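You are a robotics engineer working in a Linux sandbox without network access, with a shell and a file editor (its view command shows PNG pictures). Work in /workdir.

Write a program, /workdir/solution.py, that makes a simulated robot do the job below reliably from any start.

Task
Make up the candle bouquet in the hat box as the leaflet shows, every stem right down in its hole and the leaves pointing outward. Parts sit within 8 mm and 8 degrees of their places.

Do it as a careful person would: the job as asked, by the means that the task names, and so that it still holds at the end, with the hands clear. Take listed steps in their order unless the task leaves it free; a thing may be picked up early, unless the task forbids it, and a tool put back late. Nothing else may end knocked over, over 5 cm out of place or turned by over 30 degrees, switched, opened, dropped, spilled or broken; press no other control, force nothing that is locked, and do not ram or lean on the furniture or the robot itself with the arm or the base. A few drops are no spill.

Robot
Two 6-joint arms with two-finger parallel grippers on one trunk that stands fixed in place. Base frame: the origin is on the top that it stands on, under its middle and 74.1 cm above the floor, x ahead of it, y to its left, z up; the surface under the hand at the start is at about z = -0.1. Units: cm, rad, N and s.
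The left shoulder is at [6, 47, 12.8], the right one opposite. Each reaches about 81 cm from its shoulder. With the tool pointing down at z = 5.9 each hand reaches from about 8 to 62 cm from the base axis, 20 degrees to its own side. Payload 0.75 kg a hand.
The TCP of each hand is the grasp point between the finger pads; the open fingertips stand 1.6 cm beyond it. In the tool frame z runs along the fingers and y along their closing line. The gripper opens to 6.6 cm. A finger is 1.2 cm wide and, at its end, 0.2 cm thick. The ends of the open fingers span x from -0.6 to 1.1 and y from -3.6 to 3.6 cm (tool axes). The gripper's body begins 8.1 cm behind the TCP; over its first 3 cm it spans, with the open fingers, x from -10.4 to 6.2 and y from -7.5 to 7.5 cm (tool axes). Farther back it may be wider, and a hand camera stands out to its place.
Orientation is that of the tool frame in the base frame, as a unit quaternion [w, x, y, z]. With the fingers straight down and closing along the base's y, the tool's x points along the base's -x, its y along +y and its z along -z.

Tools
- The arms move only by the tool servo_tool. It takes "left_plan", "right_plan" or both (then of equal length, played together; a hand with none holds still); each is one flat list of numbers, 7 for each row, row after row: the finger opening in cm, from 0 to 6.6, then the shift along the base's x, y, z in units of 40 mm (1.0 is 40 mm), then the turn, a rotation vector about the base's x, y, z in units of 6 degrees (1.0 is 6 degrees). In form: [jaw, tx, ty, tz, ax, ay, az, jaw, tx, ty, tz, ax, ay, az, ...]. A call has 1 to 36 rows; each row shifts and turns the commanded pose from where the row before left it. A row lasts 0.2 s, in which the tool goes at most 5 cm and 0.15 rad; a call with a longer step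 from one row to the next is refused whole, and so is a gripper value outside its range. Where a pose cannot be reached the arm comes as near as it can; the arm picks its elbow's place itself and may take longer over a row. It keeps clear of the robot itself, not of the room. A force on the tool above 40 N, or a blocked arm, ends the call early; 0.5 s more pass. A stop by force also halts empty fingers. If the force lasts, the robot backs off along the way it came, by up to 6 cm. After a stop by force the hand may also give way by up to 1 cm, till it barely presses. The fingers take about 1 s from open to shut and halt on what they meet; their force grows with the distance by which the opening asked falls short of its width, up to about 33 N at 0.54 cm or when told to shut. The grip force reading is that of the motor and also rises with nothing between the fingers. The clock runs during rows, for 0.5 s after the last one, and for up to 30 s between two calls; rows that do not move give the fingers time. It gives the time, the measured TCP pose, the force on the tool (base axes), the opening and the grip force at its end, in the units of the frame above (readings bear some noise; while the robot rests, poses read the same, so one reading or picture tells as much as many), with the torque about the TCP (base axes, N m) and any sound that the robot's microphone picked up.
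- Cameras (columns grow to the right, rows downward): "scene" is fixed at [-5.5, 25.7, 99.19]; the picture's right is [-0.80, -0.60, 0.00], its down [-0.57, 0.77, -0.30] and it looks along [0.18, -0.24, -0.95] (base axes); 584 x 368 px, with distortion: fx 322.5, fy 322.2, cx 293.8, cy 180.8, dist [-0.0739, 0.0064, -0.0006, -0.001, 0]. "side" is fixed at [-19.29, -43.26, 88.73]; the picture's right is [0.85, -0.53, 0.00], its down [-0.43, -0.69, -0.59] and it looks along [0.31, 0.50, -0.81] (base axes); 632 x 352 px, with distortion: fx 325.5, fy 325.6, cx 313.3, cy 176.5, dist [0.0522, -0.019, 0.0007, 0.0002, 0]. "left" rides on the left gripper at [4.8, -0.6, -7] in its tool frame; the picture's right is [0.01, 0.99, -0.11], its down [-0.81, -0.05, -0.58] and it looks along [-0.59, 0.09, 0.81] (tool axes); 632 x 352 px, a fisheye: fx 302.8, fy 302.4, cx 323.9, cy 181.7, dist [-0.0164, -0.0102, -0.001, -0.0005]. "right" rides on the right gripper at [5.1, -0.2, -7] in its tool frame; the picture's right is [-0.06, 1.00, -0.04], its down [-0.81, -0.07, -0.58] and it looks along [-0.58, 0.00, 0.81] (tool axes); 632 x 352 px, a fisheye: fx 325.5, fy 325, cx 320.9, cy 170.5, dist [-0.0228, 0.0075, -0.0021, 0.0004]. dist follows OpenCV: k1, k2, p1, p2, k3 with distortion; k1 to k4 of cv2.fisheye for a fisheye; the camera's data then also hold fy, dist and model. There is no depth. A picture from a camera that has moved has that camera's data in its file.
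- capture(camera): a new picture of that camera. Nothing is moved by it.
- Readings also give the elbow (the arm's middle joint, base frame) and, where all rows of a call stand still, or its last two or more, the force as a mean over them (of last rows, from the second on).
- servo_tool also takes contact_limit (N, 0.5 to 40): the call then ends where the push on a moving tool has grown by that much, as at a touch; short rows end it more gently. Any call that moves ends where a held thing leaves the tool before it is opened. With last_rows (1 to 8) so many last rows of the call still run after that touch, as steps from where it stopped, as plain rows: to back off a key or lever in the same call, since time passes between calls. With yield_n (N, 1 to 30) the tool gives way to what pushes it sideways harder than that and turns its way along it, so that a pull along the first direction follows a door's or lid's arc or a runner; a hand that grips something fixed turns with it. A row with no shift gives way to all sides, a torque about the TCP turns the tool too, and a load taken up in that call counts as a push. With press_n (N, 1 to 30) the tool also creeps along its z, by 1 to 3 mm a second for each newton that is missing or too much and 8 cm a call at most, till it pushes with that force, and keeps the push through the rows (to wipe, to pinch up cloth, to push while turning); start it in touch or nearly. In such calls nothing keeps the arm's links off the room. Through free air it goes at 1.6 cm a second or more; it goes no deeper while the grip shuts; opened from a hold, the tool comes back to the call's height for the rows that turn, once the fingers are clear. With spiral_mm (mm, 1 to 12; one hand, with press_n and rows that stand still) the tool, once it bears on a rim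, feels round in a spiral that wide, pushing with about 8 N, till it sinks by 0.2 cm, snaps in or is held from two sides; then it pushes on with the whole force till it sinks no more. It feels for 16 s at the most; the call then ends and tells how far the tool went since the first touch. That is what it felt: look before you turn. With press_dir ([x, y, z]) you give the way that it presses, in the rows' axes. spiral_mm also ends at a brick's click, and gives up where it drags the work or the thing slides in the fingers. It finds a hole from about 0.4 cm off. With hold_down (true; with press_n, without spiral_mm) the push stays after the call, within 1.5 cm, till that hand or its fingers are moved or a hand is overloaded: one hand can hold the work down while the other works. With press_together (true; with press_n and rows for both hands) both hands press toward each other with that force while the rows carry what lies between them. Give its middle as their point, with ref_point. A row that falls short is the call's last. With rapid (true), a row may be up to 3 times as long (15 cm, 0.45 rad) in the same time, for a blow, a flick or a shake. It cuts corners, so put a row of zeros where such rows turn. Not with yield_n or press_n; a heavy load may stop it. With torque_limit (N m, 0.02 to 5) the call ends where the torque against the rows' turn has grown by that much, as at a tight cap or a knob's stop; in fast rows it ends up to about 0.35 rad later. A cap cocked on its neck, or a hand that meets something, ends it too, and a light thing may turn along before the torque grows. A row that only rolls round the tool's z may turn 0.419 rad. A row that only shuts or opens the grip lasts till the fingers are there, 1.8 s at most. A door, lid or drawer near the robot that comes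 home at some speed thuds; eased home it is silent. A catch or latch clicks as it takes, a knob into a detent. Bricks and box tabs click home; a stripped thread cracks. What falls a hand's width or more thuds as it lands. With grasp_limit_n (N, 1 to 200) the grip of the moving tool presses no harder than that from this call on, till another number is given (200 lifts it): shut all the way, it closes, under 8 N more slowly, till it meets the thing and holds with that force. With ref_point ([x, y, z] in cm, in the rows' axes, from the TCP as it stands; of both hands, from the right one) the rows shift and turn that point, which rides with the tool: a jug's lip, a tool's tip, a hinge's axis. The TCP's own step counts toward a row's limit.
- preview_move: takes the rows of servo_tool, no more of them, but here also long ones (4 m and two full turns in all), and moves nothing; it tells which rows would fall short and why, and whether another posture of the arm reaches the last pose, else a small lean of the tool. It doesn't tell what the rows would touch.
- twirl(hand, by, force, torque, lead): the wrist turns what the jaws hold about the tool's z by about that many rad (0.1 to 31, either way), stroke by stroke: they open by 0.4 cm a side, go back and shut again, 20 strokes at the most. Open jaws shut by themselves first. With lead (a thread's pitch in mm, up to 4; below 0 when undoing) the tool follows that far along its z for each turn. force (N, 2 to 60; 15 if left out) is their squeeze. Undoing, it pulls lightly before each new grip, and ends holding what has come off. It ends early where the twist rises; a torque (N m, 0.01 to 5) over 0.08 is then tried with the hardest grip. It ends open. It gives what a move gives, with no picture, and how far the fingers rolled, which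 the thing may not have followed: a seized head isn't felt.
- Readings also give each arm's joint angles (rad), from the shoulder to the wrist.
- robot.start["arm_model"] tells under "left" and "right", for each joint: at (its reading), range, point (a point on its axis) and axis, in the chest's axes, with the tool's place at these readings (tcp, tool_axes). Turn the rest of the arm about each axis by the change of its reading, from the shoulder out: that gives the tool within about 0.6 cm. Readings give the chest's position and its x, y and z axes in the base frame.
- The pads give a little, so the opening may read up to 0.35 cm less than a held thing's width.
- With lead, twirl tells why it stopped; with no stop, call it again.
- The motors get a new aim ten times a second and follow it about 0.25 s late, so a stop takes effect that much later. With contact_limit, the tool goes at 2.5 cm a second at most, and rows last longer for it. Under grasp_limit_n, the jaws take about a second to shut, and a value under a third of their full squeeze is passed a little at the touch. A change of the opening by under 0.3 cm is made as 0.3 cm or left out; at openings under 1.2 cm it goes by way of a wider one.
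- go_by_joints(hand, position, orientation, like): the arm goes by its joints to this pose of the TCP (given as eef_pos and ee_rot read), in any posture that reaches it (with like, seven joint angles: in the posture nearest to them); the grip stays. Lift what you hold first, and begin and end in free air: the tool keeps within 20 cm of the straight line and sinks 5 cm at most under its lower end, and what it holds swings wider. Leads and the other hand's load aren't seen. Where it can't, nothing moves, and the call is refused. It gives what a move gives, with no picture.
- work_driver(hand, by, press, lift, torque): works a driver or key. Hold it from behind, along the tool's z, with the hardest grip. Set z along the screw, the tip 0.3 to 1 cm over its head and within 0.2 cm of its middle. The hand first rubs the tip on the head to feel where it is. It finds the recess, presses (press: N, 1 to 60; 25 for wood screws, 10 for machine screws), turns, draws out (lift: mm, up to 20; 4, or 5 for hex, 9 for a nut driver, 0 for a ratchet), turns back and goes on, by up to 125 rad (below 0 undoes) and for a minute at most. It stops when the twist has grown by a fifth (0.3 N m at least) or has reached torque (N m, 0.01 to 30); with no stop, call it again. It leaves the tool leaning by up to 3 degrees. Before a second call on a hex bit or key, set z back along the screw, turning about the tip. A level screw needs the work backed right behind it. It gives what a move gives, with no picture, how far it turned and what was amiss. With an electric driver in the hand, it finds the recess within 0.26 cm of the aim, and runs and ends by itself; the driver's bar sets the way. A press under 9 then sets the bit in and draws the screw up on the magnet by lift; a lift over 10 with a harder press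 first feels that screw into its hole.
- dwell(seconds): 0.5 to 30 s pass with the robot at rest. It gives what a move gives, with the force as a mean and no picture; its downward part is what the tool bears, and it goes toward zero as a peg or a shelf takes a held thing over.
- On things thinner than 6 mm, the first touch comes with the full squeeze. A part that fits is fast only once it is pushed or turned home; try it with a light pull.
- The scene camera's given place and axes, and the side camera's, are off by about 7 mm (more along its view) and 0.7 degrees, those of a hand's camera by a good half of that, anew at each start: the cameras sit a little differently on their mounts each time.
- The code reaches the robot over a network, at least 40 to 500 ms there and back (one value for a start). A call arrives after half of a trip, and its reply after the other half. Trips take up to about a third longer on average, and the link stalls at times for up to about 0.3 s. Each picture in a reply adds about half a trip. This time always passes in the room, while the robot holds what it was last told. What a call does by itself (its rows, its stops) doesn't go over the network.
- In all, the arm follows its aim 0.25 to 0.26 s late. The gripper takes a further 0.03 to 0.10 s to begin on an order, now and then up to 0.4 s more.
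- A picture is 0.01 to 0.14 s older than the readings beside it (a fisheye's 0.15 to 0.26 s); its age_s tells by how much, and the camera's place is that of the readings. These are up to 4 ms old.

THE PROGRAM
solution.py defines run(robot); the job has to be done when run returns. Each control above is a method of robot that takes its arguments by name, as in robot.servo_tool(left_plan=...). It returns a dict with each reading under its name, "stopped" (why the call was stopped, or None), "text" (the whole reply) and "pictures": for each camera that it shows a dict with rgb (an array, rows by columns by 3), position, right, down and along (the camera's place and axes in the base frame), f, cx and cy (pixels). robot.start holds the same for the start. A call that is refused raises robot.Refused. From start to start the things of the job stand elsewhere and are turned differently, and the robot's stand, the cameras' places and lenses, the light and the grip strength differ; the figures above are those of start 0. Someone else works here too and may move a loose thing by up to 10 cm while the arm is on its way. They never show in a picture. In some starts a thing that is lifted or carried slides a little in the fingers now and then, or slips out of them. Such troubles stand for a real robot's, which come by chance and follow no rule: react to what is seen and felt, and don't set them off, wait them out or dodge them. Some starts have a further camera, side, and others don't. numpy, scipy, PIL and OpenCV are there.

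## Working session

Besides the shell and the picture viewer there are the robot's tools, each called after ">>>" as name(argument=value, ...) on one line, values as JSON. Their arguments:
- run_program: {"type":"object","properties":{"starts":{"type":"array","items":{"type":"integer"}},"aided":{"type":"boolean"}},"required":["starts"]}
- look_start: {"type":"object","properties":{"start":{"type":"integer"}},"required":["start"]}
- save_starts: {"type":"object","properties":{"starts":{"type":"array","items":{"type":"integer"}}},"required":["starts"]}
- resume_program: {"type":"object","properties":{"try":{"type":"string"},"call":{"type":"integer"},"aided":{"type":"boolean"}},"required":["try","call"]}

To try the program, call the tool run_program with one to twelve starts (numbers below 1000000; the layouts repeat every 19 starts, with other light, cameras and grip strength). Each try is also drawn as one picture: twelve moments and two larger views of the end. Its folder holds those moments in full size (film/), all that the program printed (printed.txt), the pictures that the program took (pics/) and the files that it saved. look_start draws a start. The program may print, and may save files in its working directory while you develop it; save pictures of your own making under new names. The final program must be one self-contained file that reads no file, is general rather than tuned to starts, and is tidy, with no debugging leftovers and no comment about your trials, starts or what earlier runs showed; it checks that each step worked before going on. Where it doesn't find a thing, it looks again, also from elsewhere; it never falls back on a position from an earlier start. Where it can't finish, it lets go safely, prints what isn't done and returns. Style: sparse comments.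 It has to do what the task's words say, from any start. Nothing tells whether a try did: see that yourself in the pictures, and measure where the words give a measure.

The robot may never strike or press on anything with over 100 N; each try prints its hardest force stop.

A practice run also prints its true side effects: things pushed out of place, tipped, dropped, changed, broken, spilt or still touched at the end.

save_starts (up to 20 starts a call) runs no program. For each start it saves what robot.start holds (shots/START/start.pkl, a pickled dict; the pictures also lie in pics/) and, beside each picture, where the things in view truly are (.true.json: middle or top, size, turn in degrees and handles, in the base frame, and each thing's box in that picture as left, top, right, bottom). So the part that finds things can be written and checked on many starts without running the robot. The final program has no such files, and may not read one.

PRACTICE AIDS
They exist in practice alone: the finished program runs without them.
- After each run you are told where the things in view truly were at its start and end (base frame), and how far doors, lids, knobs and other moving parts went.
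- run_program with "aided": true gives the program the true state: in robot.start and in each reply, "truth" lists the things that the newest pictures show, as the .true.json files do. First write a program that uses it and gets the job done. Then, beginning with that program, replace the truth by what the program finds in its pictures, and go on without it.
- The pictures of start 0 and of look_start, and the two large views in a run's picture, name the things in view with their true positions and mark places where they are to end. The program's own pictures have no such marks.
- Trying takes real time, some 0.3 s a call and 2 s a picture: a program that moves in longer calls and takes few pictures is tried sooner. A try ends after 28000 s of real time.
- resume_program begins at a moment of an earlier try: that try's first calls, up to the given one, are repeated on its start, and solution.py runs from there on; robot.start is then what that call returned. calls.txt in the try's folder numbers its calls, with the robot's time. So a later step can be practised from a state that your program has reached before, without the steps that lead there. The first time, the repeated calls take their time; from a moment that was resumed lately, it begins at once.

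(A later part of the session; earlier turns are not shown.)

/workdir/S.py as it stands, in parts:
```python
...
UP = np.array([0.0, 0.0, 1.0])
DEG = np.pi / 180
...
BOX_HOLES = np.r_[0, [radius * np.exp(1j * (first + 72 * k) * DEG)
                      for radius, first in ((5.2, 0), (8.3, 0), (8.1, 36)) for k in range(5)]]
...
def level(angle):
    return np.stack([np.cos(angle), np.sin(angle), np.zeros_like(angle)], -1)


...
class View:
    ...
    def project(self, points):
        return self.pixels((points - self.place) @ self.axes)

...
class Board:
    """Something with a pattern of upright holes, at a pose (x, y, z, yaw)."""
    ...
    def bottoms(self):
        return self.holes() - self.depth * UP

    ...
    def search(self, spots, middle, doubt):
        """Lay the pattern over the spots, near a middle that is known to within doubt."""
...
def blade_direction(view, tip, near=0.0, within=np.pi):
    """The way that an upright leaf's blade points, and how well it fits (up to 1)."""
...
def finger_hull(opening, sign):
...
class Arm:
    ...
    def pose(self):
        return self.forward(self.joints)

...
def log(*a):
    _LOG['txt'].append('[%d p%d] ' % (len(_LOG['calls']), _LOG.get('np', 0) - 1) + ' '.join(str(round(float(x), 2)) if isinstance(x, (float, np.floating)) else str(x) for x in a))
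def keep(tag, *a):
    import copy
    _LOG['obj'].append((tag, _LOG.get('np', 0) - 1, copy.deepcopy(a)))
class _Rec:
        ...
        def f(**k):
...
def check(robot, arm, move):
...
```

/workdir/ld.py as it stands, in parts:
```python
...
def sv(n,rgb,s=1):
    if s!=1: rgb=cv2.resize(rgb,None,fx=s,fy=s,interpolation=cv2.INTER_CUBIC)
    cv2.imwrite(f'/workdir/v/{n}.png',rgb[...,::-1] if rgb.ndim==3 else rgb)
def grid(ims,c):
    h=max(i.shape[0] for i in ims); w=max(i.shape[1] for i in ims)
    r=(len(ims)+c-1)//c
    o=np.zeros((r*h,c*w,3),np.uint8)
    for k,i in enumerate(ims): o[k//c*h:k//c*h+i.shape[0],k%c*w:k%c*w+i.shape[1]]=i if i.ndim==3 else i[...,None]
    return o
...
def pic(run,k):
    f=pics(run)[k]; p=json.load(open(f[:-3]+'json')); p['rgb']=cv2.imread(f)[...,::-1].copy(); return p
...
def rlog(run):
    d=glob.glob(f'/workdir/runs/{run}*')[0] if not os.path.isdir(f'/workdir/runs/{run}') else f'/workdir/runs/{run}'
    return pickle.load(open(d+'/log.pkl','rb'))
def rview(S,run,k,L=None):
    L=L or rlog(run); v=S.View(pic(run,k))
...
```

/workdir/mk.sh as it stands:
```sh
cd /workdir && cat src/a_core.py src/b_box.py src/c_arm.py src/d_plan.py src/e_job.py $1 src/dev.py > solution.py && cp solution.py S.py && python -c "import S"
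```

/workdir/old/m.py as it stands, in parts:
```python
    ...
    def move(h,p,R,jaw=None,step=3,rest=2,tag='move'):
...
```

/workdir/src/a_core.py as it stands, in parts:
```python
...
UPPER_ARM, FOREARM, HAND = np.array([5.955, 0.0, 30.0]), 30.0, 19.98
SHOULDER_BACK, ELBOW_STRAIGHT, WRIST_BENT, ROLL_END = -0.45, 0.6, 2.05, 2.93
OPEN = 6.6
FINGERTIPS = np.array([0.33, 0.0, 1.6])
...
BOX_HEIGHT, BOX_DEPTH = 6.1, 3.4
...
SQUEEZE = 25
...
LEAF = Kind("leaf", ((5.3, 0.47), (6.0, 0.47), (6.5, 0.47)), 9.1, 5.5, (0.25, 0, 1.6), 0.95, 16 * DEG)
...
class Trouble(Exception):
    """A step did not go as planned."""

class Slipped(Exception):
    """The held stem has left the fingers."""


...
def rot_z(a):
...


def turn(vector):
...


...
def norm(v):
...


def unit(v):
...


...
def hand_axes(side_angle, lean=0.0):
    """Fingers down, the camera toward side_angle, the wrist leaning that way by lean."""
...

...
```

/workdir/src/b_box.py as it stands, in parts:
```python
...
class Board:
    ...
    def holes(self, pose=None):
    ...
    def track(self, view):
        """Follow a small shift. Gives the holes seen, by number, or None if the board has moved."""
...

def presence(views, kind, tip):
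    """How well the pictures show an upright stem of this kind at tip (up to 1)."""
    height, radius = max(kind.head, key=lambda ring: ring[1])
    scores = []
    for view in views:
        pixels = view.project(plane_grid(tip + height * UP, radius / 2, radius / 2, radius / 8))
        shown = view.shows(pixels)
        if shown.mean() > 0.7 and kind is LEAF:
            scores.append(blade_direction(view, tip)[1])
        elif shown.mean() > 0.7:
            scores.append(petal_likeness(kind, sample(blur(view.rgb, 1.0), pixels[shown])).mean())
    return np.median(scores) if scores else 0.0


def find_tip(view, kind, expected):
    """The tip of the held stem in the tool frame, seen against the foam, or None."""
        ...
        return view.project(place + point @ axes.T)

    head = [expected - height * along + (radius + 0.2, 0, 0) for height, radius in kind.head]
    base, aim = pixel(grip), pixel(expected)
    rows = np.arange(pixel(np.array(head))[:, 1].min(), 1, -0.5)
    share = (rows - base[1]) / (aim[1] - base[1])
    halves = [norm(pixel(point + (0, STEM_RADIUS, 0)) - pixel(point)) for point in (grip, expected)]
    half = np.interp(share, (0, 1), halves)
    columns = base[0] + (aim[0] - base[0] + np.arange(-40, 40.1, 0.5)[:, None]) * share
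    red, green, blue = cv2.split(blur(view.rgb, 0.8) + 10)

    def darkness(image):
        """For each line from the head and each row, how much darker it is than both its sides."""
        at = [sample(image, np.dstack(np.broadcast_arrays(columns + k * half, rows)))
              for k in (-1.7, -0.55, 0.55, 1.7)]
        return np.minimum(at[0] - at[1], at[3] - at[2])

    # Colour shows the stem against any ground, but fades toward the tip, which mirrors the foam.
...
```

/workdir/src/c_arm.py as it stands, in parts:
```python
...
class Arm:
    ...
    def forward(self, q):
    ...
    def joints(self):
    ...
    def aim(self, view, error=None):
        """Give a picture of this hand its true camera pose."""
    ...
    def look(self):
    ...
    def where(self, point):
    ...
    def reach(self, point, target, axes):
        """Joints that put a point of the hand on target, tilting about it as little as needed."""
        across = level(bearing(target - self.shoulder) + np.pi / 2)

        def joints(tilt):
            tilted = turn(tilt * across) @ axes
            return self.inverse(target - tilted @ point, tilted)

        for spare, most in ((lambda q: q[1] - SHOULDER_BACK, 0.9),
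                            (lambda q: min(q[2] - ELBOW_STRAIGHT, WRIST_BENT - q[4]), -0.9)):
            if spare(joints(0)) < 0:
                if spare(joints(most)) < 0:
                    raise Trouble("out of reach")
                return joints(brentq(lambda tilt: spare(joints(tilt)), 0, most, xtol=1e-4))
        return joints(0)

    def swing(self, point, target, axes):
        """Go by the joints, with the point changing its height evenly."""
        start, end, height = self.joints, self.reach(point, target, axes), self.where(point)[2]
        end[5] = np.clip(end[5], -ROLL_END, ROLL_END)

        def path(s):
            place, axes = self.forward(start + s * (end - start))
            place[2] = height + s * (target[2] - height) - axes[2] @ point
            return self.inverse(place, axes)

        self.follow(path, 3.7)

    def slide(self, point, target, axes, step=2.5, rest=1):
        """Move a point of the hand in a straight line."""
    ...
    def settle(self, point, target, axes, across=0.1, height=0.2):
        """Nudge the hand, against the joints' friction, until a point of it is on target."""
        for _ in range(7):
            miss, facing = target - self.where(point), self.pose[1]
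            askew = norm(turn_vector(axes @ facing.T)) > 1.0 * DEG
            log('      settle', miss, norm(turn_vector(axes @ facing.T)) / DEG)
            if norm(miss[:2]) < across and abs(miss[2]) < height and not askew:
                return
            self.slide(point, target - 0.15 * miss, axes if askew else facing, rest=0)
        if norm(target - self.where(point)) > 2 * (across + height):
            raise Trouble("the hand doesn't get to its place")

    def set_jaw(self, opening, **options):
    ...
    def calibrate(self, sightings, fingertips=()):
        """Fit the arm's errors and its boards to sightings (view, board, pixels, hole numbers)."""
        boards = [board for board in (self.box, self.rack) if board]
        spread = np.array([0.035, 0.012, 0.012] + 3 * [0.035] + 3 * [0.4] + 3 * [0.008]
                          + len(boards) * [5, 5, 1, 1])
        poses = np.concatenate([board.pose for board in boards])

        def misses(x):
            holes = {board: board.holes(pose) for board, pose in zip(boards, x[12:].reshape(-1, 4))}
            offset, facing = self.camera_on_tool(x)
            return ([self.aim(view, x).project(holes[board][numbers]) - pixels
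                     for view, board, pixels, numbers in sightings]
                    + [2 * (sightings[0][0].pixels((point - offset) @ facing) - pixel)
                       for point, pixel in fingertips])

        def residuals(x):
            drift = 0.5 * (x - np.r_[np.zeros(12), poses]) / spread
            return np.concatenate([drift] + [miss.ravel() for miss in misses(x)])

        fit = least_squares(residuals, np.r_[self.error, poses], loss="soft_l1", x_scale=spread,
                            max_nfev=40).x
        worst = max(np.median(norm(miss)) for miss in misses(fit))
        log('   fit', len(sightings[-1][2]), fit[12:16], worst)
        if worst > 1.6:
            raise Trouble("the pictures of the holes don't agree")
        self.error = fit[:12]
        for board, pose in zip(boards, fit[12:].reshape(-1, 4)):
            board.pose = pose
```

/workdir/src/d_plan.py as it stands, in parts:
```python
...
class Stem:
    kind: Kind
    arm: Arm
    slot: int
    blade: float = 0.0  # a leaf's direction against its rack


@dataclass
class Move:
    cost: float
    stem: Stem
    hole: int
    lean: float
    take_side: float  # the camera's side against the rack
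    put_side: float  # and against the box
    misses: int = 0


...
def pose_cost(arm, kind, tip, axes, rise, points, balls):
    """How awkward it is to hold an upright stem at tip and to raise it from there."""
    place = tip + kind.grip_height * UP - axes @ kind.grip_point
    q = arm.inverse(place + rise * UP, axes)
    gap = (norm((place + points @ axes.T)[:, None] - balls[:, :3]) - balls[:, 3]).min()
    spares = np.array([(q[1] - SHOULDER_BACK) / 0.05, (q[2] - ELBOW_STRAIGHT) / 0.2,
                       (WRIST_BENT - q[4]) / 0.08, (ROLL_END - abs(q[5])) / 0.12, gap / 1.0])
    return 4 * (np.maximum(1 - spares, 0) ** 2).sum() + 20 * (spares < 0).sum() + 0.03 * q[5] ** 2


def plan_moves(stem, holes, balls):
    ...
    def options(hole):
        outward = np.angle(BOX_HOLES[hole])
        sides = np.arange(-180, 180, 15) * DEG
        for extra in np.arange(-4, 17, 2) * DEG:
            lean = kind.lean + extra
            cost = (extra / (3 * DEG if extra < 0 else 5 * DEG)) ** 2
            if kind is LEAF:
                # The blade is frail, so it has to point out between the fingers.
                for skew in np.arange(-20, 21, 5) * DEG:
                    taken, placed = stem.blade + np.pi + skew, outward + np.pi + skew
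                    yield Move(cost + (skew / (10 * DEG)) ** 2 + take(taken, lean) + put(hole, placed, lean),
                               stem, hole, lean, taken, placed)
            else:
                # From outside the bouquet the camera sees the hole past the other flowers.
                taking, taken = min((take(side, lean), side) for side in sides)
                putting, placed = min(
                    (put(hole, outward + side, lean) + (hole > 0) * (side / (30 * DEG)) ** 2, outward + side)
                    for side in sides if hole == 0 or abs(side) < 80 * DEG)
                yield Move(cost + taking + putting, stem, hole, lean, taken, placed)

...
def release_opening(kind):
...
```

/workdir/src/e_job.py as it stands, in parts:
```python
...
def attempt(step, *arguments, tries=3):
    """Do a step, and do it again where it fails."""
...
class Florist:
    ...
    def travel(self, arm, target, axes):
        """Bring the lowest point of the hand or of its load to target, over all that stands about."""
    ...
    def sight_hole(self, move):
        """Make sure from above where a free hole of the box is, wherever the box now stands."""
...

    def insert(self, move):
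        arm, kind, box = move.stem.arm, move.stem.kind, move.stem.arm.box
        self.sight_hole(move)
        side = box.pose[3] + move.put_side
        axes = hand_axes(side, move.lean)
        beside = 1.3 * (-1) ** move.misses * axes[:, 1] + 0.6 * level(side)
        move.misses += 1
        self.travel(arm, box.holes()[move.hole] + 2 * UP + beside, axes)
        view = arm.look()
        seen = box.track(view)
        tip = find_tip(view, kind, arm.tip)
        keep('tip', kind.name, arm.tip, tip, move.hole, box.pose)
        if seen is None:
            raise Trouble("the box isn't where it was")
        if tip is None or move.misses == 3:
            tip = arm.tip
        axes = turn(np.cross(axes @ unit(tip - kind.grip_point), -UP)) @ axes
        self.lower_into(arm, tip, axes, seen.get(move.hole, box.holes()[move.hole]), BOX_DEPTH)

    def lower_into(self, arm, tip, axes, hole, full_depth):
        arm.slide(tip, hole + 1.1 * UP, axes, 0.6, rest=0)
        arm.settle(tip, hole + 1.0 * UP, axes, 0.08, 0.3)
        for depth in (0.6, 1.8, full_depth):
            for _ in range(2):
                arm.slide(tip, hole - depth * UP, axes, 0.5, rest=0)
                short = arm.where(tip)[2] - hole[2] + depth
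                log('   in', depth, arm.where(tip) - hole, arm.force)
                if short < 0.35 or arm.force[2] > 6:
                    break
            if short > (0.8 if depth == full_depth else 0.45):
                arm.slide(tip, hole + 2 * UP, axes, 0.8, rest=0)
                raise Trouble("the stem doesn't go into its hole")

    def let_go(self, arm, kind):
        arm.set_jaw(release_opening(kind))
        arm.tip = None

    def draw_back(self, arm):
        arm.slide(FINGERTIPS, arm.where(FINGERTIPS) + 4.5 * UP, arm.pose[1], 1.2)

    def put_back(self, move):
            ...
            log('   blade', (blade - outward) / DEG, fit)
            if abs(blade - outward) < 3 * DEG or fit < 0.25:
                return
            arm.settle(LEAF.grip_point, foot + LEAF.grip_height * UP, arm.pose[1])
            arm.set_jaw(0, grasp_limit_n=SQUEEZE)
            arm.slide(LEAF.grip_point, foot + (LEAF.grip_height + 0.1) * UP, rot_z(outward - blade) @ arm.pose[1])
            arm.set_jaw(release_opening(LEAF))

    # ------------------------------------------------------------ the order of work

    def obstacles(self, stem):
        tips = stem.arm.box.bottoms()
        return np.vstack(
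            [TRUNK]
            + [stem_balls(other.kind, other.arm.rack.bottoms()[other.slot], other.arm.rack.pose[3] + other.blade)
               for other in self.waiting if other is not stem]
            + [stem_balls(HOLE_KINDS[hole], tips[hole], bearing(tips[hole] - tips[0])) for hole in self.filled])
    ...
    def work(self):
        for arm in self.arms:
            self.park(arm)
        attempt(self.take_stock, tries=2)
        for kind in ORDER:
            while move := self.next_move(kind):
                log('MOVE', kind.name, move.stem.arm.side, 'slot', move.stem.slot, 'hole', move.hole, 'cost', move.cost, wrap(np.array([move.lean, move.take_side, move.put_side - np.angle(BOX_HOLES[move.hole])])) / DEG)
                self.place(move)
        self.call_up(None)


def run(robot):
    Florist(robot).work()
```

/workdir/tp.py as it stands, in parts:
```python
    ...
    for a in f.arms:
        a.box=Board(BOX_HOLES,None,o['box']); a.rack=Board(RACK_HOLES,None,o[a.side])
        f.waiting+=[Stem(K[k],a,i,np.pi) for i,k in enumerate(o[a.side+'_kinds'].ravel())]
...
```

View /workdir/v/a.png

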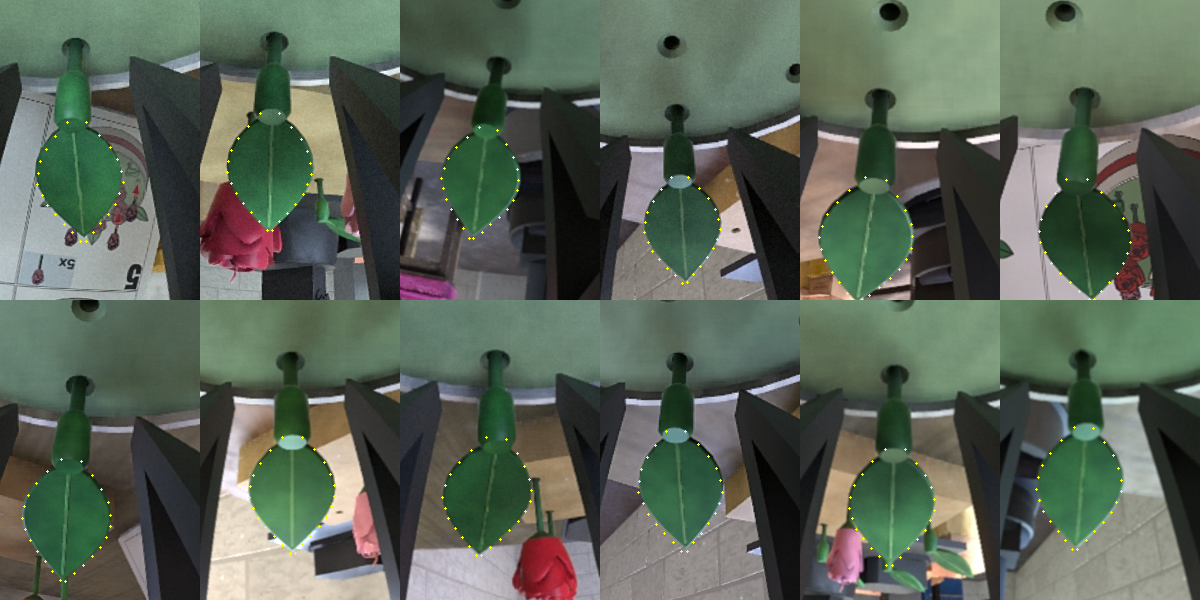

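```bash
cd /workdir && cat >> ld.py <<'EOF'
def mview(S,run,k,L):
    v=rview(S,run,k,L); P,A=v.tool
    for sg in (1,-1):
        h=S.finger_hull(v.width,sg); h=(h[:,None]+h[None]).reshape(-1,3)/2
        cv2.fillConvexPoly(v.clear,cv2.convexHull(v.project(P+h@A.T).round().astype(np.int32)),0)
    v.clear=cv2.erode(v.clear,np.ones((5,5))); return v
EOF
cat > t1.py <<'EOF'
import sys,re,time
from ld import *
import S
from S import *
E=[]
for run in sys.argv[1:]:
    L=rlog(run); tips=[(k,a) for t,k,a in L['obj'] if t=='tip']
    for t in L['txt']:
        if '  blade' in t: k=int(re.match(r'\[\d+ p(-?\d+)',t).group(1))
        if 'TRUE wax' not in t: continue
        true=float(re.search(r'yaw (\S+)',t).group(1))
        a=[a for j,a in tips if j<k][-1]
        B=Board(BOX_HOLES,3.4,None,a[4]); v=mview(S,run,k,L); outw=B.pose[3]+np.angle(BOX_HOLES[a[3]]); foot=B.bottoms()[a[3]]
        e=[]
        for rs,ss in (([0],[0]),(np.arange(-.4,.3,.1),[0]),(np.arange(-.4,.3,.1),np.arange(-.3,.31,.05))):
            b=max([blade_direction(v,foot+r*UP+s*level(outw+np.pi/2),outw,15*DEG) for r in rs for s in ss],key=lambda f:f[1]); e.append((b[0]-outw)/DEG-true)
        E.append(e)
E=np.array(E); print(E.std(0),abs(E).max(0),E.mean(0))
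EOF
python t1.py 013_start{2,3,5,6,7,8}
```

```text
[1.19 0.88 1.03] [3.  2.  2.5] [-0.32 -0.32 -0.18]
```

```bash
cd /workdir && python - <<'EOF'
p='src/a_core.py'; s=open(p).read()
s=s.replace("-0.45, 0.6, 2.05, 2.93","-0.45, 0.6, 2.1, 2.93")
s=s.replace('''class Slipped(Exception):''','''class Slipped(Exception):''')
open(p,'w').write(s)

p='src/b_box.py'; s=open(p).read()
s=s.replace('''def presence(views''','''def leaf_stance(view, bottom, outward):
    """How far a leaf stands above the bottom of its hole and is turned from outward, and the fit."""
    fits = [(rise, *blade_direction(view, bottom + rise * UP, outward, 60 * DEG))
            for rise in np.arange(-0.3, 2.6, 0.1)]
    rise, blade, fit = max(fits, key=lambda found: found[2])
    return max(rise + 0.1, 0), blade - outward, fit


def presence(views''')
s=s.replace("""    columns = base[0] + (aim[0] - base[0] + np.arange(-40, 40.1, 0.5)[:, None]) * share
""","""    columns = base[0] + (aim[0] - base[0] + np.linspace(-2.4, 2.4, 41)[:, None] * halves[1]) * share
""")
open(p,'w').write(s)

p='src/c_arm.py'; s=open(p).read()
a=s.index("        for spare, most in ((lambda q"); b=s.index("    def swing(")
s=s[:a]+'''        def least_tilt(spare, most):
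            for tilt in np.linspace(0, most, 19):
                if spare(joints(tilt)) >= 0:
                    return tilt and brentq(lambda less: spare(joints(less)), 0, tilt, xtol=1e-4)
            raise Trouble("out of reach")

        q = joints(least_tilt(lambda q: q[1] - SHOULDER_BACK, 0.9) or least_tilt(
            lambda q: max(min(q[2] - ELBOW_STRAIGHT, WRIST_BENT - q[4]), SHOULDER_BACK - q[1]), -0.9))
        q[4] = min(q[4], WRIST_BENT)
        return q

'''+s[b:]
s=s.replace('''        """Nudge the hand, against the joints' friction, until a point of it is on target."""
''','''        """Nudge the hand, against the joints' friction, until a point of it is on target."""
        axes = self.forward(self.reach(point, target, axes))[1]
''')
s=s.replace("worst = max(np.median(norm(miss)) for miss in misses(fit))","worst = max(np.median(norm(miss)) for miss in misses(fit)[:len(sightings)])")
s=s.replace("if worst > 1.6:","if worst > 1.8:")
open(p,'w').write(s)

p='src/d_plan.py'; s=open(p).read()
s=s.replace("(q[2] - ELBOW_STRAIGHT) / 0.2,","(q[2] - ELBOW_STRAIGHT) / 0.6,").replace("(WRIST_BENT - q[4]) / 0.08","(WRIST_BENT - q[4]) / 0.13")
s=s.replace("    blade: float = 0.0  # a leaf's direction against its rack\n","    blade: float = 0.0  # a leaf's direction against its rack\n    failed_holes: tuple = ()\n")
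s=s.replace("cost = (extra / (3 * DEG if extra < 0 else 5 * DEG)) ** 2","cost = (extra / (3 * DEG if extra < 0 else 5 * DEG)) ** 2 + 5 * stem.failed_holes.count(hole)")
open(p,'w').write(s)

p='src/e_job.py'; s=open(p).read()
a=s.index('    def insert('); b=s.index('    # ------------------------------------------------------------ the order of work')
s=s[:a]+'''    def insert(self, move):
        self.sight_hole(move)
        self.put_into(move, move.stem.arm.box, move.hole, move.put_side)

    def put_into(self, move, board, number, side):
        """Hold the stem's tip beside a hole, see both, and lower the one into the other."""
        arm, kind = move.stem.arm, move.stem.kind
        side = board.pose[3] + side
        axes = hand_axes(side, move.lean)
        move.tries += 1
        beside = 0.6 * level(side) - 1.3 * (-1) ** move.tries * axes[:, 1]
        self.travel(arm, board.holes()[number] + 2 * UP + beside, axes)
        view = arm.look()
        seen, tip = board.track(view), find_tip(view, kind, arm.tip)
        keep('tip', kind.name, arm.tip, tip, move.hole, board.pose)
        if seen is None:
            raise Trouble("the holes aren't where they were")
        # On the first try a tip that shows far from where it was taken may be a shadow.
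        if tip is None or move.tries % 2 and norm(tip - arm.tip) > 0.45:
            tip = arm.tip
        axes = turn(np.cross(axes @ unit(tip - kind.grip_point), -UP)) @ axes
        hole = seen.get(number, board.holes()[number])
        arm.slide(tip, hole + 1.1 * UP, axes, 0.6, rest=0)
        arm.settle(tip, hole + 1.0 * UP, axes, 0.08, 0.3)
        reached = self.press_in(arm, tip, axes, hole, board.depth)
        if reached < 1.3:
            arm.slide(tip, hole + 2 * UP, axes, 0.8, rest=0)
            raise Trouble("the stem doesn't go into its hole")
        arm.set_jaw(release_opening(kind))
        arm.tip = None

    def press_in(self, arm, tip, axes, hole, full_depth):
        """Lower the tip until it is down or is held up. Gives the depth reached."""
        for depth in (0.6, 1.8, full_depth):
            for _ in range(2):
                arm.slide(tip, hole - depth * UP, axes, 0.5, rest=0)
                reached = hole[2] - arm.where(tip)[2]
                log('   in', depth, arm.where(tip) - hole, arm.force)
                if reached > depth - 0.35 or arm.force[2] > 6:
                    break
            if reached < depth - 0.45 or reached > 1.3 and arm.force[2] > 9:
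                break
        return reached

    def draw_back(self, arm):
        arm.slide(FINGERTIPS, arm.where(FINGERTIPS) + 4.5 * UP, arm.pose[1], 1.2)

    def put_back(self, move):
        stem = move.stem
        attempt(self.put_into, move, stem.arm.rack, stem.slot, move.take_side)
        self.waiting.append(stem)
        self.draw_back(stem.arm)

    def place(self, move):
        arm, kind = move.stem.arm, move.stem.kind
        attempt(self.take, move)
        attempt(self.insert, move)
        self.filled.add(move.hole)
        if kind is LEAF:
            self.seat_leaf(arm, move.hole)
        self.draw_back(arm)
        stands = presence([arm.look()], kind, arm.box.bottoms()[move.hole])
        log('   stands', stands)
        check(self.robot, arm, move)

    def seat_leaf(self, arm, hole):
        """Turn and push the leaf that stands between the open fingers, until it is down and points outward."""
        bottom = arm.box.bottoms()[hole]
        grip = bottom + LEAF.grip_height * UP
        for _ in range(7):
            rise, askew, fit = leaf_stance(arm.look(), bottom, arm.box.pose[3] + np.angle(BOX_HOLES[hole]))
            log('   blade', askew / DEG, fit, rise)
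            if fit < 0.2 or abs(askew) < 3.2 * DEG and rise < 0.35:
                return
            arm.settle(LEAF.grip_point, grip + rise * UP, arm.pose[1])
            arm.set_jaw(0, grasp_limit_n=SQUEEZE)
            arm.slide(LEAF.grip_point, grip + 0.1 * UP, rot_z(-askew) @ arm.pose[1], 0.5)
            arm.set_jaw(release_opening(LEAF))

'''+s[b:]
s=s.replace("""                self.place(move)
""","""                try:
                    self.place(move)
                except Trouble as trouble:
                    log('FAILED', trouble)
                    move.stem.failed_holes += (move.hole,)
                    if move.stem.arm.tip is not None:
                        self.put_back(move)
                    if len(move.stem.failed_holes) == 3:
                        raise
""")
open(p,'w').write(s)
p='src/d_plan.py'; s=open(p).read()
s=s.replace("misses: int = 0","tries: int = 0"); open(p,'w').write(s)
EOF
cat > src/chaos.py <<'EOF'


_rng = np.random.default_rng(1)
_pi, _ins, _take = Florist.press_in, Florist.insert, Florist.take
def _press(self, arm, tip, axes, hole, full):
    if full == BOX_DEPTH and _rng.random() < 0.4:
        for d in (0.6, 1.45): arm.slide(tip, hole - d * UP, axes, 0.5, rest=0)
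        log('CHAOS early', arm.where(tip) - hole)
        return 1.4
    return _pi(self, arm, tip, axes, hole, full)
def insert(self, move):
    if not hasattr(move, 'dice'):
        move.dice = _rng.random()
        if move.dice > 0.8 or len(self.filled) == 15:
            d = np.r_[_rng.uniform(2, 9) * level(_rng.uniform(0, 7)), _rng.normal() * 0.15]; log('CHAOS box', d)
            for a in self.arms: a.box.pose += d
    if move.dice < 0.2 and not move.stem.failed_holes: raise Trouble('CHAOS fail')
    _ins(self, move)
def take(self, move):
    if _rng.random() < 0.15:
        d = np.r_[_rng.uniform(2, 9) * level(_rng.uniform(0, 7)), _rng.normal() * 0.1]; log('CHAOS rack', d, move.stem.arm.rack.pose)
        move.stem.arm.rack.pose += d
    _take(self, move)
Florist.press_in, Florist.insert, Florist.take = _press, insert, take
_init = Florist.__init__
def _init2(self, robot):
    global _rng
    _rng = np.random.default_rng(int(1000 * abs(robot.start['left_eef_pos'][0]))); _init(self, robot)
Florist.__init__ = _init2
EOF
sed -i 's/Board(BOX_HOLES,None/Board(BOX_HOLES,3.4,None/; s/Board(RACK_HOLES,None/Board(RACK_HOLES,3,None/' tp.py; sh mk.sh; (python tp.py 2 3 & python tp.py 4 8 & python tp.py 12 15 & wait); python tt.py b 013_start2; sh mk.sh src/chaos.py
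```

```text
12 22.2 lL3>7 c5 l22 s-15 | lL1>10 c6 l22 s-20 | lR0>6 c6 l24 s15
15 16.2 lL3>6 c6 l24 s-15 | lL1>7 c10 l26 s-20
4 22.5 lR0>10 c18 l32 s20 | rR4>4 c7 l18 s0 | rL4>1 c7 l12 s30 | bR2>14 c8 l20 s0
8 16.1 lR0>10 c13 l28 s20 | rR4>5 c6 l18 s0 | bR2>14 c5 l18 s0
2 22.8 bR3>15 c7 l4 s0
3 16.3 lR0>10 c11 l26 s20 | lL3>6 c4 l20 s-15 | lL1>7 c4 l18 s-15 | rL7>1 c10 l14 s45 | bR2>14 c5 l18 s0
```

```bash
cd /workdir && python - <<'EOF'
p='src/e_job.py'; s=open(p).read()
a=s.index('    def put_into('); b=s.index('        reached = self.press_in(')
s=s[:a]+'''    def sight_tip(self, move, board, number, side):
        """Hold the stem's tip beside a hole and see where both are. Gives the hole's place."""
        arm, axes = move.stem.arm, hand_axes(side, move.lean)
        tips = [arm.tip]
        for _ in range(2):
            move.beside *= -1
            self.travel(arm, board.holes()[number] + 2 * UP + 0.6 * level(side) + move.beside * axes[:, 1], axes)
            view = arm.look()
            seen, tip = board.track(view), find_tip(view, move.stem.kind, arm.tip)
            keep('tip', move.stem.kind.name, arm.tip, tip, move.hole, board.pose)
            if seen is None:
                raise Trouble("the holes aren't where they were")
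            # A tip that has moved in the hand has to show there twice.
            if tip is not None and norm(tip - tips).min() < 0.45:
                arm.tip = tip
                break
            tips += [] if tip is None else [tip]
        return seen.get(number, board.holes()[number])

    def put_into(self, move, board, number, side):
        arm, kind = move.stem.arm, move.stem.kind
        side = board.pose[3] + side
        hole = self.sight_tip(move, board, number, side)
        tip, axes = arm.tip, hand_axes(side, move.lean)
        axes = turn(np.cross(axes @ unit(tip - kind.grip_point), -UP)) @ axes
        arm.slide(tip, hole + 1.1 * UP, axes, 0.6, rest=0)
        arm.settle(tip, hole + 1.0 * UP, axes, 0.08, 0.3)
'''+s[b:]
open(p,'w').write(s)
p='src/d_plan.py'; s=open(p).read()
s=s.replace("tries: int = 0","beside: float = -1.3  # how far beside its hole the tip was last looked at"); open(p,'w').write(s)
EOF
sh mk.sh src/chaos.py
```

```text
(no output)
```

>>> run_program(starts=[8,9,10,11], aided=true)

```text
start 8: the program ran to its end; ended at 1764 s after 882 calls; force stops 0; side effects: none; picture: runs/015_start8/film.png
truly, at the start (base frame, cm): hat box middle [20.0, -1.5, 3.1], turned -115.0 degrees; wax leaf middle [2.0, 27.9, 4.7], turned -178.0 degrees; wax leaf middle [2.3, 19.9, 4.7], turned -178.0 degrees; wax leaf middle [9.0, 28.2, 4.7], turned -178.0 degrees; wax leaf middle [-0.1, -21.8, 4.7], turned 169.0 degrees; wax leaf middle [-1.6, -29.6, 4.7], turned 169.0 degrees; stem rosebud middle [11.5, 20.3, 5.7], turned 105.0 degrees; stem rosebud middle [18.1, 28.5, 5.7], turned 106.0 degrees; stem rosebud middle [8.8, -23.6, 5.7], turned 151.0 degrees; stem rosebud middle [7.4, -31.3, 5.7], turned -83.0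 degrees; stem rosebud middle [15.6, -24.9, 5.7], turned -60.0 degrees; stem rose middle [18.5, 20.7, 6.8], turned 92.0 degrees; stem rose middle [25.1, 29.0, 6.8], turned 145.0 degrees; stem rose middle [25.3, 20.9, 6.8], turned -162.0 degrees; stem rose middle [14.0, -32.7, 6.8], turned -108.0 degrees; stem rose middle [20.9, -34.0, 6.8], turned -69.0 degrees
truly, at the end (base frame, cm): hat box middle [19.9, -1.6, 3.1], turned -116.0 degrees; wax leaf middle [27.1, 5.9, 6.9], turned 47.0 degrees; wax leaf middle [9.7, -3.5, 6.9], turned -169.0 degrees; wax leaf middle [18.5, -11.9, 6.9], turned -99.0 degrees; wax leaf middle [29.3, -6.1, 6.9], turned -27.0 degrees; wax leaf middle [14.9, 7.5, 6.9], turned 121.0 degrees; stem rosebud middle [21.1, 6.5, 7.9], turned 81.0 degrees; stem rosebud middle [12.6, 1.9, 7.9], turned 50.0 degrees; stem rosebud middle [23.8, -8.8, 7.9], turned 134.0 degrees; stem rosebud middle [9.3, -26.1, 4.2], turned 175.0 degrees; stem rosebud middle [14.3, -7.4, 7.9], turned -25.0 degrees; stem rose middle [17.4, 2.8, 9.0], turned 74.0 degrees; stem rose middle [14.6, -2.5, 9.0], turned -161.0 degrees; stem rose middle [23.5, 2.3, 9.0], turned 123.0 degrees; stem rose middle [19.1, -6.7, 9.0], turned 125.0 degrees; stem rose middle [24.5, -3.8, 9.0], turned -113.0 degrees
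le("the hole in the box isn't to be seen")
<run_path>.Trouble: the hole in the box isn't to be seen

start 9: the program ran to its end; ended at 1814 s after 901 calls; force stops 0; side effects: none; picture: runs/015_start9/film.png
truly, at the start (base frame, cm): hat box middle [16.2, -4.6, 2.4], turned -97.0 degrees; wax leaf middle [1.1, 26.1, 4.1], turned -179.0 degrees; wax leaf middle [1.2, 18.1, 4.1], turned -179.0 degrees; wax leaf middle [8.1, 26.2, 4.1], turned -179.0 degrees; wax leaf middle [-0.6, -21.5, 4.1], turned 178.0 degrees; wax leaf middle [-0.9, -29.5, 4.1], turned 178.0 degrees; stem rosebud middle [10.4, 18.3, 5.0], turned 86.0 degrees; stem rosebud middle [17.2, 26.2, 5.0], turned 144.0 degrees; stem rosebud middle [8.4, -21.8, 5.0], turned 159.0 degrees; stem rosebud middle [8.1, -29.7, 5.0], turned -113.0 degrees; stem rosebud middle [15.4, -22.0, 5.0], turned -60.0 degrees; stem rose middle [17.2, 18.3, 6.1], turned 91.0 degrees; stem rose middle [24.3, 26.4, 6.1], turned 144.0 degrees; stem rose middle [24.2, 18.4, 6.1], turned -163.0 degrees; stem rose middle [15.1, -29.9, 6.1], turned -113.0 degrees; stem rose middle [22.2, -30.2, 6.1], turned -60.0 degrees
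truly, at the end (base frame, cm): hat box middle [16.1, -4.6, 2.4], turned -98.0 degrees; wax leaf middle [8.5, 2.6, 6.3], turned 136.0 degrees; wax leaf middle [20.5, 4.8, 6.3], turned 67.0 degrees; wax leaf middle [6.9, -9.5, 6.3], turned -151.0 degrees; wax leaf middle [26.3, -6.2, 6.3], turned -11.0 degrees; wax leaf middle [17.8, -14.8, 6.3], turned -83.0 degrees; stem rosebud middle [14.6, 3.5, 7.2], turned 86.0 degrees; stem rosebud middle [23.2, -0.8, 7.2], turned 8.0 degrees; stem rosebud middle [21.9, -10.1, 7.2], turned -151.0 degrees; stem rosebud middle [8.2, -29.7, 5.0], turned -122.0 degrees; stem rosebud middle [12.4, -11.9, 7.2], turned -49.0 degrees; stem rose middle [11.6, -7.0, 8.3], turned 149.0 degrees; stem rose middle [12.2, -1.1, 8.3], turned 146.0 degrees; stem rose middle [18.3, 0.3, 8.3], turned 125.0 degrees; stem rose middle [17.1, -9.8, 8.3], turned 81.0 degrees; stem rose middle [21.4, -5.3, 8.3], turned 99.0 degrees
le("the hole in the box isn't to be seen")
<run_path>.Trouble: the hole in the box isn't to be seen

start 10: the program ran to its end; ended at 1032 s after 618 calls; force stops 0; side effects: none; picture: runs/015_start10/film.png
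truly, at the start (base frame, cm): hat box middle [18.5, -4.5, 3.0], turned -80.0 degrees; wax leaf middle [1.6, 25.3, 4.6], turned -175.0 degrees; wax leaf middle [2.3, 17.3, 4.6], turned -175.0 degrees; wax leaf middle [8.6, 25.9, 4.6], turned -175.0 degrees; wax leaf middle [3.2, -24.1, 4.6], turned -175.0 degrees; wax leaf middle [3.9, -32.0, 4.6], turned -175.0 degrees; stem rosebud middle [11.5, 18.2, 5.6], turned 95.0 degrees; stem rosebud middle [17.7, 26.8, 5.6], turned 120.0 degrees; stem rosebud middle [12.2, -23.2, 5.6], turned -159.0 degrees; stem rosebud middle [12.8, -31.3, 5.6], turned -93.0 degrees; stem rosebud middle [19.3, -22.6, 5.6], turned -81.0 degrees; stem rose middle [18.4, 18.7, 6.7], turned 95.0 degrees; stem rose middle [24.7, 27.3, 6.7], turned 117.0 degrees; stem rose middle [25.2, 19.3, 6.7], turned -159.0 degrees; stem rose middle [19.8, -30.7, 6.7], turned -112.0 degrees; stem rose middle [26.8, -30.2, 6.7], turned -53.0 degrees
truly, at the end (base frame, cm): hat box middle [18.5, -4.5, 3.0], turned -80.0 degrees; wax leaf middle [11.2, -11.9, 6.8], turned -138.0 degrees; wax leaf middle [19.9, 5.8, 6.8], turned 86.0 degrees; wax leaf middle [9.2, 0.1, 6.8], turned 154.0 degrees; wax leaf middle [23.2, -13.7, 6.8], turned -65.0 degrees; wax leaf middle [28.7, -2.7, 6.9], turned 9.0 degrees; stem rosebud middle [24.2, 1.4, 7.8], turned 31.0 degrees; stem rosebud middle [14.7, 2.6, 7.8], turned 69.0 degrees; stem rosebud middle [10.6, -5.8, 7.8], turned 100.0 degrees; stem rosebud middle [17.3, -12.4, 7.8], turned 64.0 degrees; stem rosebud middle [25.9, -8.1, 7.8], turned 22.0 degrees; stem rose middle [23.7, -3.8, 8.9], turned 25.0 degrees; stem rose middle [13.7, -2.1, 8.9], turned 131.0 degrees; stem rose middle [19.2, 0.8, 8.9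], turned 143.0 degrees; stem rose middle [15.0, -8.2, 8.9], turned -2.0 degrees; stem rose middle [21.0, -9.2, 8.9], turned 33.0 degrees

start 11: the program ran to its end; ended at 1070 s after 599 calls; force stops 0; side effects: none; picture: runs/015_start11/film.png
truly, at the start (base frame, cm): hat box middle [20.1, 0.0, 3.3], turned -74.0 degrees; wax leaf middle [-0.4, 28.8, 4.9], turned -176.0 degrees; wax leaf middle [0.1, 20.9, 4.9], turned -176.0 degrees; wax leaf middle [6.6, 29.3, 4.9], turned -176.0 degrees; wax leaf middle [2.0, -23.5, 4.9], turned -170.0 degrees; wax leaf middle [3.4, -31.4, 4.9], turned -170.0 degrees; stem rosebud middle [9.3, 21.5, 5.9], turned 82.0 degrees; stem rosebud middle [15.6, 29.7, 5.9], turned 175.0 degrees; stem rosebud middle [10.9, -21.9, 5.9], turned -176.0 degrees; stem rosebud middle [12.2, -29.7, 5.9], turned -65.0 degrees; stem rosebud middle [17.8, -20.9, 5.9], turned -55.0 degrees; stem rose middle [16.3, 21.9, 7.0], turned 78.0 degrees; stem rose middle [22.7, 30.4, 7.0], turned 147.0 degrees; stem rose middle [23.0, 22.4, 7.0], turned -140.0 degrees; stem rose middle [19.1, -28.5, 7.0], turned -75.0 degrees; stem rose middle [26.0, -27.6, 7.0], turned -52.0 degrees
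truly, at the end (base frame, cm): hat box middle [20.1, 0.0, 3.3], turned -74.0 degrees; wax leaf middle [25.8, -8.7, 7.1], turned -58.0 degrees; wax leaf middle [13.6, -8.1, 7.1], turned -131.0 degrees; wax leaf middle [30.0, 2.9, 7.1], turned 20.0 degrees; wax leaf middle [10.3, 3.5, 7.1], turned 161.0 degrees; wax leaf middle [20.4, 10.4, 7.1], turned 90.0 degrees; stem rosebud middle [25.2, 6.3, 8.1], turned 39.0 degrees; stem rosebud middle [15.7, 6.6, 8.1], turned 45.0 degrees; stem rosebud middle [12.4, -2.2, 8.1], turned 99.0 degrees; stem rosebud middle [19.9, -8.2, 8.1], turned 163.0 degrees; stem rosebud middle [27.8, -2.8, 8.1], turned 34.0 degrees; stem rose middle [20.3, 5.0, 9.2], turned 27.0 degrees; stem rose middle [24.9, 1.3, 9.2], turned -36.0 degrees; stem rose middle [15.3, 1.7, 9.2], turned -102.0 degrees; stem rose middle [23.0, -4.5, 9.2], turned 102.0 degrees; stem rose middle [16.8, -4.2, 9.2], turned -40.0 degrees
```

```bash
cd /workdir && for s in 8 9 10 11; do echo == $s; grep -A3 "CHAOS early" runs/015_start$s/log.txt | grep -m20 "blade\|TRUE" | sed 's/.*TRUE \([a-z]* [a-z]*\).*foot \([^ ]*\).*/\1 \2/; s/.*blade .* \(.*\)/rise \1/' | tr '\n' ';'; echo; grep "RETRY\|ODD\|REFIND\|FAILED\|CHAOS box\|CHAOS rack" runs/015_start$s/log.txt | grep -v "RETRY insert CHAOS" | cut -c1-125 | sed 's/  */ /g' | head -28; done
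```

```text
== 8
rise 0.0;stem rose 2.7;stem rosebud 2.7;stem rosebud 2.7;
[67 p31] FAILED CHAOS fail
[170 p52] FAILED CHAOS fail
[318 p81] FAILED CHAOS fail
[364 p89] CHAOS box [-3.99 6.76 0. 0.33]
[374 p94] REFIND box [16.58 6.06 5.87 -0.11] [20. -1. 5.87] [20.67 -1.17 5.87 -0.42]
[472 p113] CHAOS rack [-3.33 4.75 0. -0.06] [15.13 24.91 3.24 0.04]
[485 p119] RETRY take a bud isn't in its slot
[485 p119] CHAOS rack [-2.03 0.28 0. 0.15] [15.04 24.9 3.24 0.03]
[498 p125] RETRY take a bud isn't in its slot
[507 p127] FAILED CHAOS fail
[557 p135] CHAOS box [ 1.45 -1.64 0. 0.03]
[567 p140] REFIND box [21.3 -3.77 5.7 -0.4 ] [18.25 -4.75 5.7 ] [19.27 -6.7 5.7 -0.46]
[576 p145] REFIND box [18.97 -6.55 5.7 -0.46] [18.5 -4.5 5.7] [19.77 -1.74 5.7 -0.46]
[576 p145] RETRY insert the hole in the box isn't to be seen
[599 p150] FAILED CHAOS fail
[645 p158] CHAOS box [-3.6 -0.86 0. 0.01]
[656 p163] REFIND box [16.19 -2.58 5.7 -0.44] [17.25 -5.25 5.7 ] [20.36 -3.95 5.7 -0.78]
[665 p168] REFIND box [20.36 -3.95 5.7 -0.78] [17.5 -5. 5.7] [18.02 -4.13 5.7 -0.39]
[665 p168] RETRY insert the hole in the box isn't to be seen
[674 p173] REFIND box [18.02 -4.13 5.7 -0.39] [17.5 -5. 5.7] [16.77 -5.73 5.7 -0.31]
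[683 p178] REFIND box [16.77 -5.73 5.7 -0.31] [17.5 -4.75 5.7 ] [20.23 -3.73 5.7 -0.81]
[683 p178] RETRY insert the hole in the box isn't to be seen
[692 p183] REFIND box [20.24 -3.79 5.7 -0.81] [17.25 -5.25 5.7 ] [17.94 -4.13 5.7 -0.39]
[701 p188] REFIND box [17.94 -4.13 5.7 -0.39] [17.25 -5.25 5.7 ] [16.7 -5.78 5.7 -0.31]
[701 p188] FAILED the hole in the box isn't to be seen
[711 p189] CHAOS rack [-4.41 2.78 0. -0.03] [ 11.27 -28.21 3.14 -0.18]
[724 p195] RETRY take a bud isn't in its slot
[733 p197] CHAOS box [-7.97 -0.83 0. -0.35]
== 9
rise 0.1;rise 0.0;stem rose 2.7;stem rosebud 2.8;
[196 p59] CHAOS box [2.06 4.12 0. 0.23]
[206 p64] REFIND box [16.83 -1.09 5.1 0.07] [15.75 -5. 5.1 ] [14.8 -5.25 5.1 -0.17]
[286 p80] CHAOS rack [-5.28 -3.88 0. -0.01] [ 12.61 -25.99 2.71 -0.02]
[301 p86] RETRY take a red rose isn't in its slot
[301 p86] CHAOS rack [-4.42 -3.68 0. 0.02] [ 12.59 -25.95 2.71 -0.03]
[316 p92] RETRY take a red rose isn't in its slot
[345 p97] CHAOS rack [ 8.49 1.49 0. -0.06] [13.11 21.8 2.63 -0.02]
[359 p103] RETRY take a red rose isn't in its slot
[420 p115] CHAOS box [-3.67 -3.77 0. 0.24]
[430 p120] REFIND box [11.07 -8.96 5.1 0.08] [15. -4.75 5.1 ] [14.64 -5.14 5.1 -0.16]
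[440 p122] RETRY insert the stem doesn't go into its hole
[467 p127] CHAOS box [ 2.73 -1.65 0. -0.01]
[477 p132] REFIND box [17.44 -6.87 5.1 -0.17] [15. -4.75 5.1 ] [14.83 -5.12 5.1 -0.15]
[499 p137] CHAOS box [-0.02 -3.06 0. -0.1 ]
[509 p142] REFIND box [14.74 -8.24 5.1 -0.26] [14.75 -5. 5.1 ] [14.61 -5.05 5.1 -0.18]
[550 p150] CHAOS rack [-3.61 3.35 0. -0.06] [ 12.72 -26. 2.71 -0.01]
[563 p156] RETRY take a bud isn't in its slot
[573 p158] CHAOS box [8.07 1.4 0. 0.13]
[583 p163] REFIND box [24.78 -3.32 5.24 -0. ] [13.5 -5. 5.24] [13.61 -5.26 5.24 0.31]
[592 p168] REFIND box [13.64 -5.27 5.24 0.31] [13.25 -5. 5.24] [13.6 -5.3 5.24 0.31]
[592 p168] RETRY insert the hole in the box isn't to be seen
[601 p173] REFIND box [13.6 -5.22 5.24 0.31] [13.5 -5. 5.24] [13.58 -5.28 5.24 0.31]
[610 p178] REFIND box [13.57 -5.29 5.24 0.31] [13.5 -5. 5.24] [13.55 -5.26 5.24 0.31]
[610 p178] RETRY insert the hole in the box isn't to be seen
[619 p183] REFIND box [13.56 -5.25 5.24 0.31] [13.5 -5. 5.24] [13.57 -5.28 5.24 0.31]
[628 p188] REFIND box [13.58 -5.23 5.24 0.31] [13.5 -5. 5.24] [13.6 -5.27 5.24 0.31]
[628 p188] FAILED the hole in the box isn't to be seen
[659 p196] REFIND box [13.6 -5.27 5.24 0.31] [13.5 -5. 5.24] [13.41 -3.89 5.24 0.28]
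== 10
rise 0;wax leaf 2.6;stem rose 2.7;stem rose 2.7;stem rosebud 2.7;stem rosebud 2.8;
[59 p29] CHAOS rack [-1.7 -7.61 0. -0.04] [ 15.62 -26.69 2.93 0.1 ]
[71 p35] RETRY take a leaf isn't in its slot
[83 p37] FAILED CHAOS fail
[226 p66] FAILED CHAOS fail
[435 p106] FAILED CHAOS fail
[553 p127] CHAOS rack [0.3 2.12 0. 0.05] [ 15.52 -26.72 2.93 0.11]
[568 p133] RETRY take a bud isn't in its slot
[568 p133] CHAOS rack [7.35 0.27 0. 0.01] [ 15.56 -26.74 2.93 0.11]
[582 p139] RETRY take a bud isn't in its slot
[592 p141] CHAOS box [3.69 0.07 0. 0.19]
[603 p146] REFIND box [21.43 -4.07 5.46 0.37] [18.25 -5. 5.46] [17.87 -4.33 5.46 0.16]
== 11
rise 0.0;wax leaf 2.6;stem rose 2.7;stem rose 2.7;stem rosebud 2.7;
[125 p44] FAILED CHAOS fail
[180 p55] CHAOS box [ 3.63 6.67 0. -0.04]
[191 p60] REFIND box [23.5 6.77 6.03 0.24] [21.5 0.75 6.03] [19.79 0.07 6.03 0.29]
[220 p67] CHAOS box [-1.51 5.05 0. -0.06]
[231 p72] REFIND box [18.32 5.15 6.03 0.22] [21.5 0.5 6.03] [19.8 0.1 6.03 0.27]
[258 p78] CHAOS box [ 0.92 -7.07 0. 0.05]
[268 p83] REFIND box [21.53 -7.64 5.84 0.32] [21.75 1. 5.84] [20.75 -0.58 5.84 0.27]
[287 p88] FAILED CHAOS fail
[332 p96] CHAOS box [-7.6 0.78 0. -0.08]
[343 p101] REFIND box [13.09 0.2 5.84 0.18] [21.75 1.25 5.84] [20.69 -0.56 5.84 0.26]
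[442 p121] FAILED CHAOS fail
[485 p129] CHAOS box [-3.89 1.28 0. -0.14]
[495 p134] REFIND box [15.97 1.28 6.03 0.13] [20. -0.75 6.03] [19.9 0.15 6.03 0.26]
[572 p149] CHAOS box [-0.6 -2.54 0. -0.02]
[582 p154] REFIND box [20.07 -3.1 5.84 0.23] [19.5 -0.75 5.84] [20.65 -0.59 5.84 0.26]
```

```bash
cd /workdir && grep -v "^ \|^Trace\|^<\|^$\|settle" runs/015_start8/log.txt | tail -12 | cut -c1-140; grep -B6 -A7 "doesn't go" runs/015_start9/log.txt | grep -v settle | cut -c1-120 | head -30; grep -c "doesn't go" runs/015*/log.txt; python - <<'EOF'
from ld import *
L=rlog('015_start8'); ks=[k for t,k,a in L['obj'] if t=='tip'][-3:]
sv('a',grid([pic('015_start8',k)['rgb'][:200] for k in ks]+[pic('015_start9',122)['rgb'][:200]],2)); print(ks)
EOF
```

```text
[861 p256]    track 1 []  0.0
[864 p258]    spot [17.25 -5.25  5.7 ] 0.2
[868 p260] REFIND box [16.94 -5.86  5.7  -2.79] [17.25 -5.25  5.7 ] [16.43 -5.04  5.7  -2.3 ]
[868 p260] FAILED the hole in the box isn't to be seen
[871 p261]    track 5 [2 4 6 7] [-0.03  0.04] 0.07
[871 p261]    tip 0.69 [-1.36  0.06  0.33] [318.59  52.65]
[875 p262]    track 4 [2 4 6 7] [ 0.   -0.01] 0.03
[875 p262]    tip 0.26 [-2.62  0.12  0.42] [318.79  75.28]
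[879 p262]    in 0.6 [ 0.03 -0.02 -0.66] [ 0.6 -0.1  2.3]
[880 p262]    in 1.8 [ 0.03 -0.02 -1.7 ] [-0.2 -1.8 10.7]
[882 p262] Traceback (most recent call last):
[882 p262] real 1707.7 cpu 45.53
[435 p122]    track 2 [ 4 14] [-0.   -0.04] 0.06
[435 p122]    tip 0.31 [-0.07  0.11  0.01] [340.1   25.83]
[439 p122]    in 0.6 [-0.07 -0.16 -0.11] [  0.9 -11.2   6.6]
[440 p122] RETRY insert the stem doesn't go into its hole
[443 p123]    track 4 [13  9  4 12] [0.08 0.08] 0.33
[446 p124]    track 2 [ 4 14] [-0.08 -0.13] 0.17
[446 p124]    tip 0.39 [ 0.02  0.02 -0.  ] [340.49  25.43]
runs/015_start10/log.txt:0
runs/015_start11/log.txt:0
runs/015_start8/log.txt:0
runs/015_start9/log.txt:1
[228, 261, 262]
```

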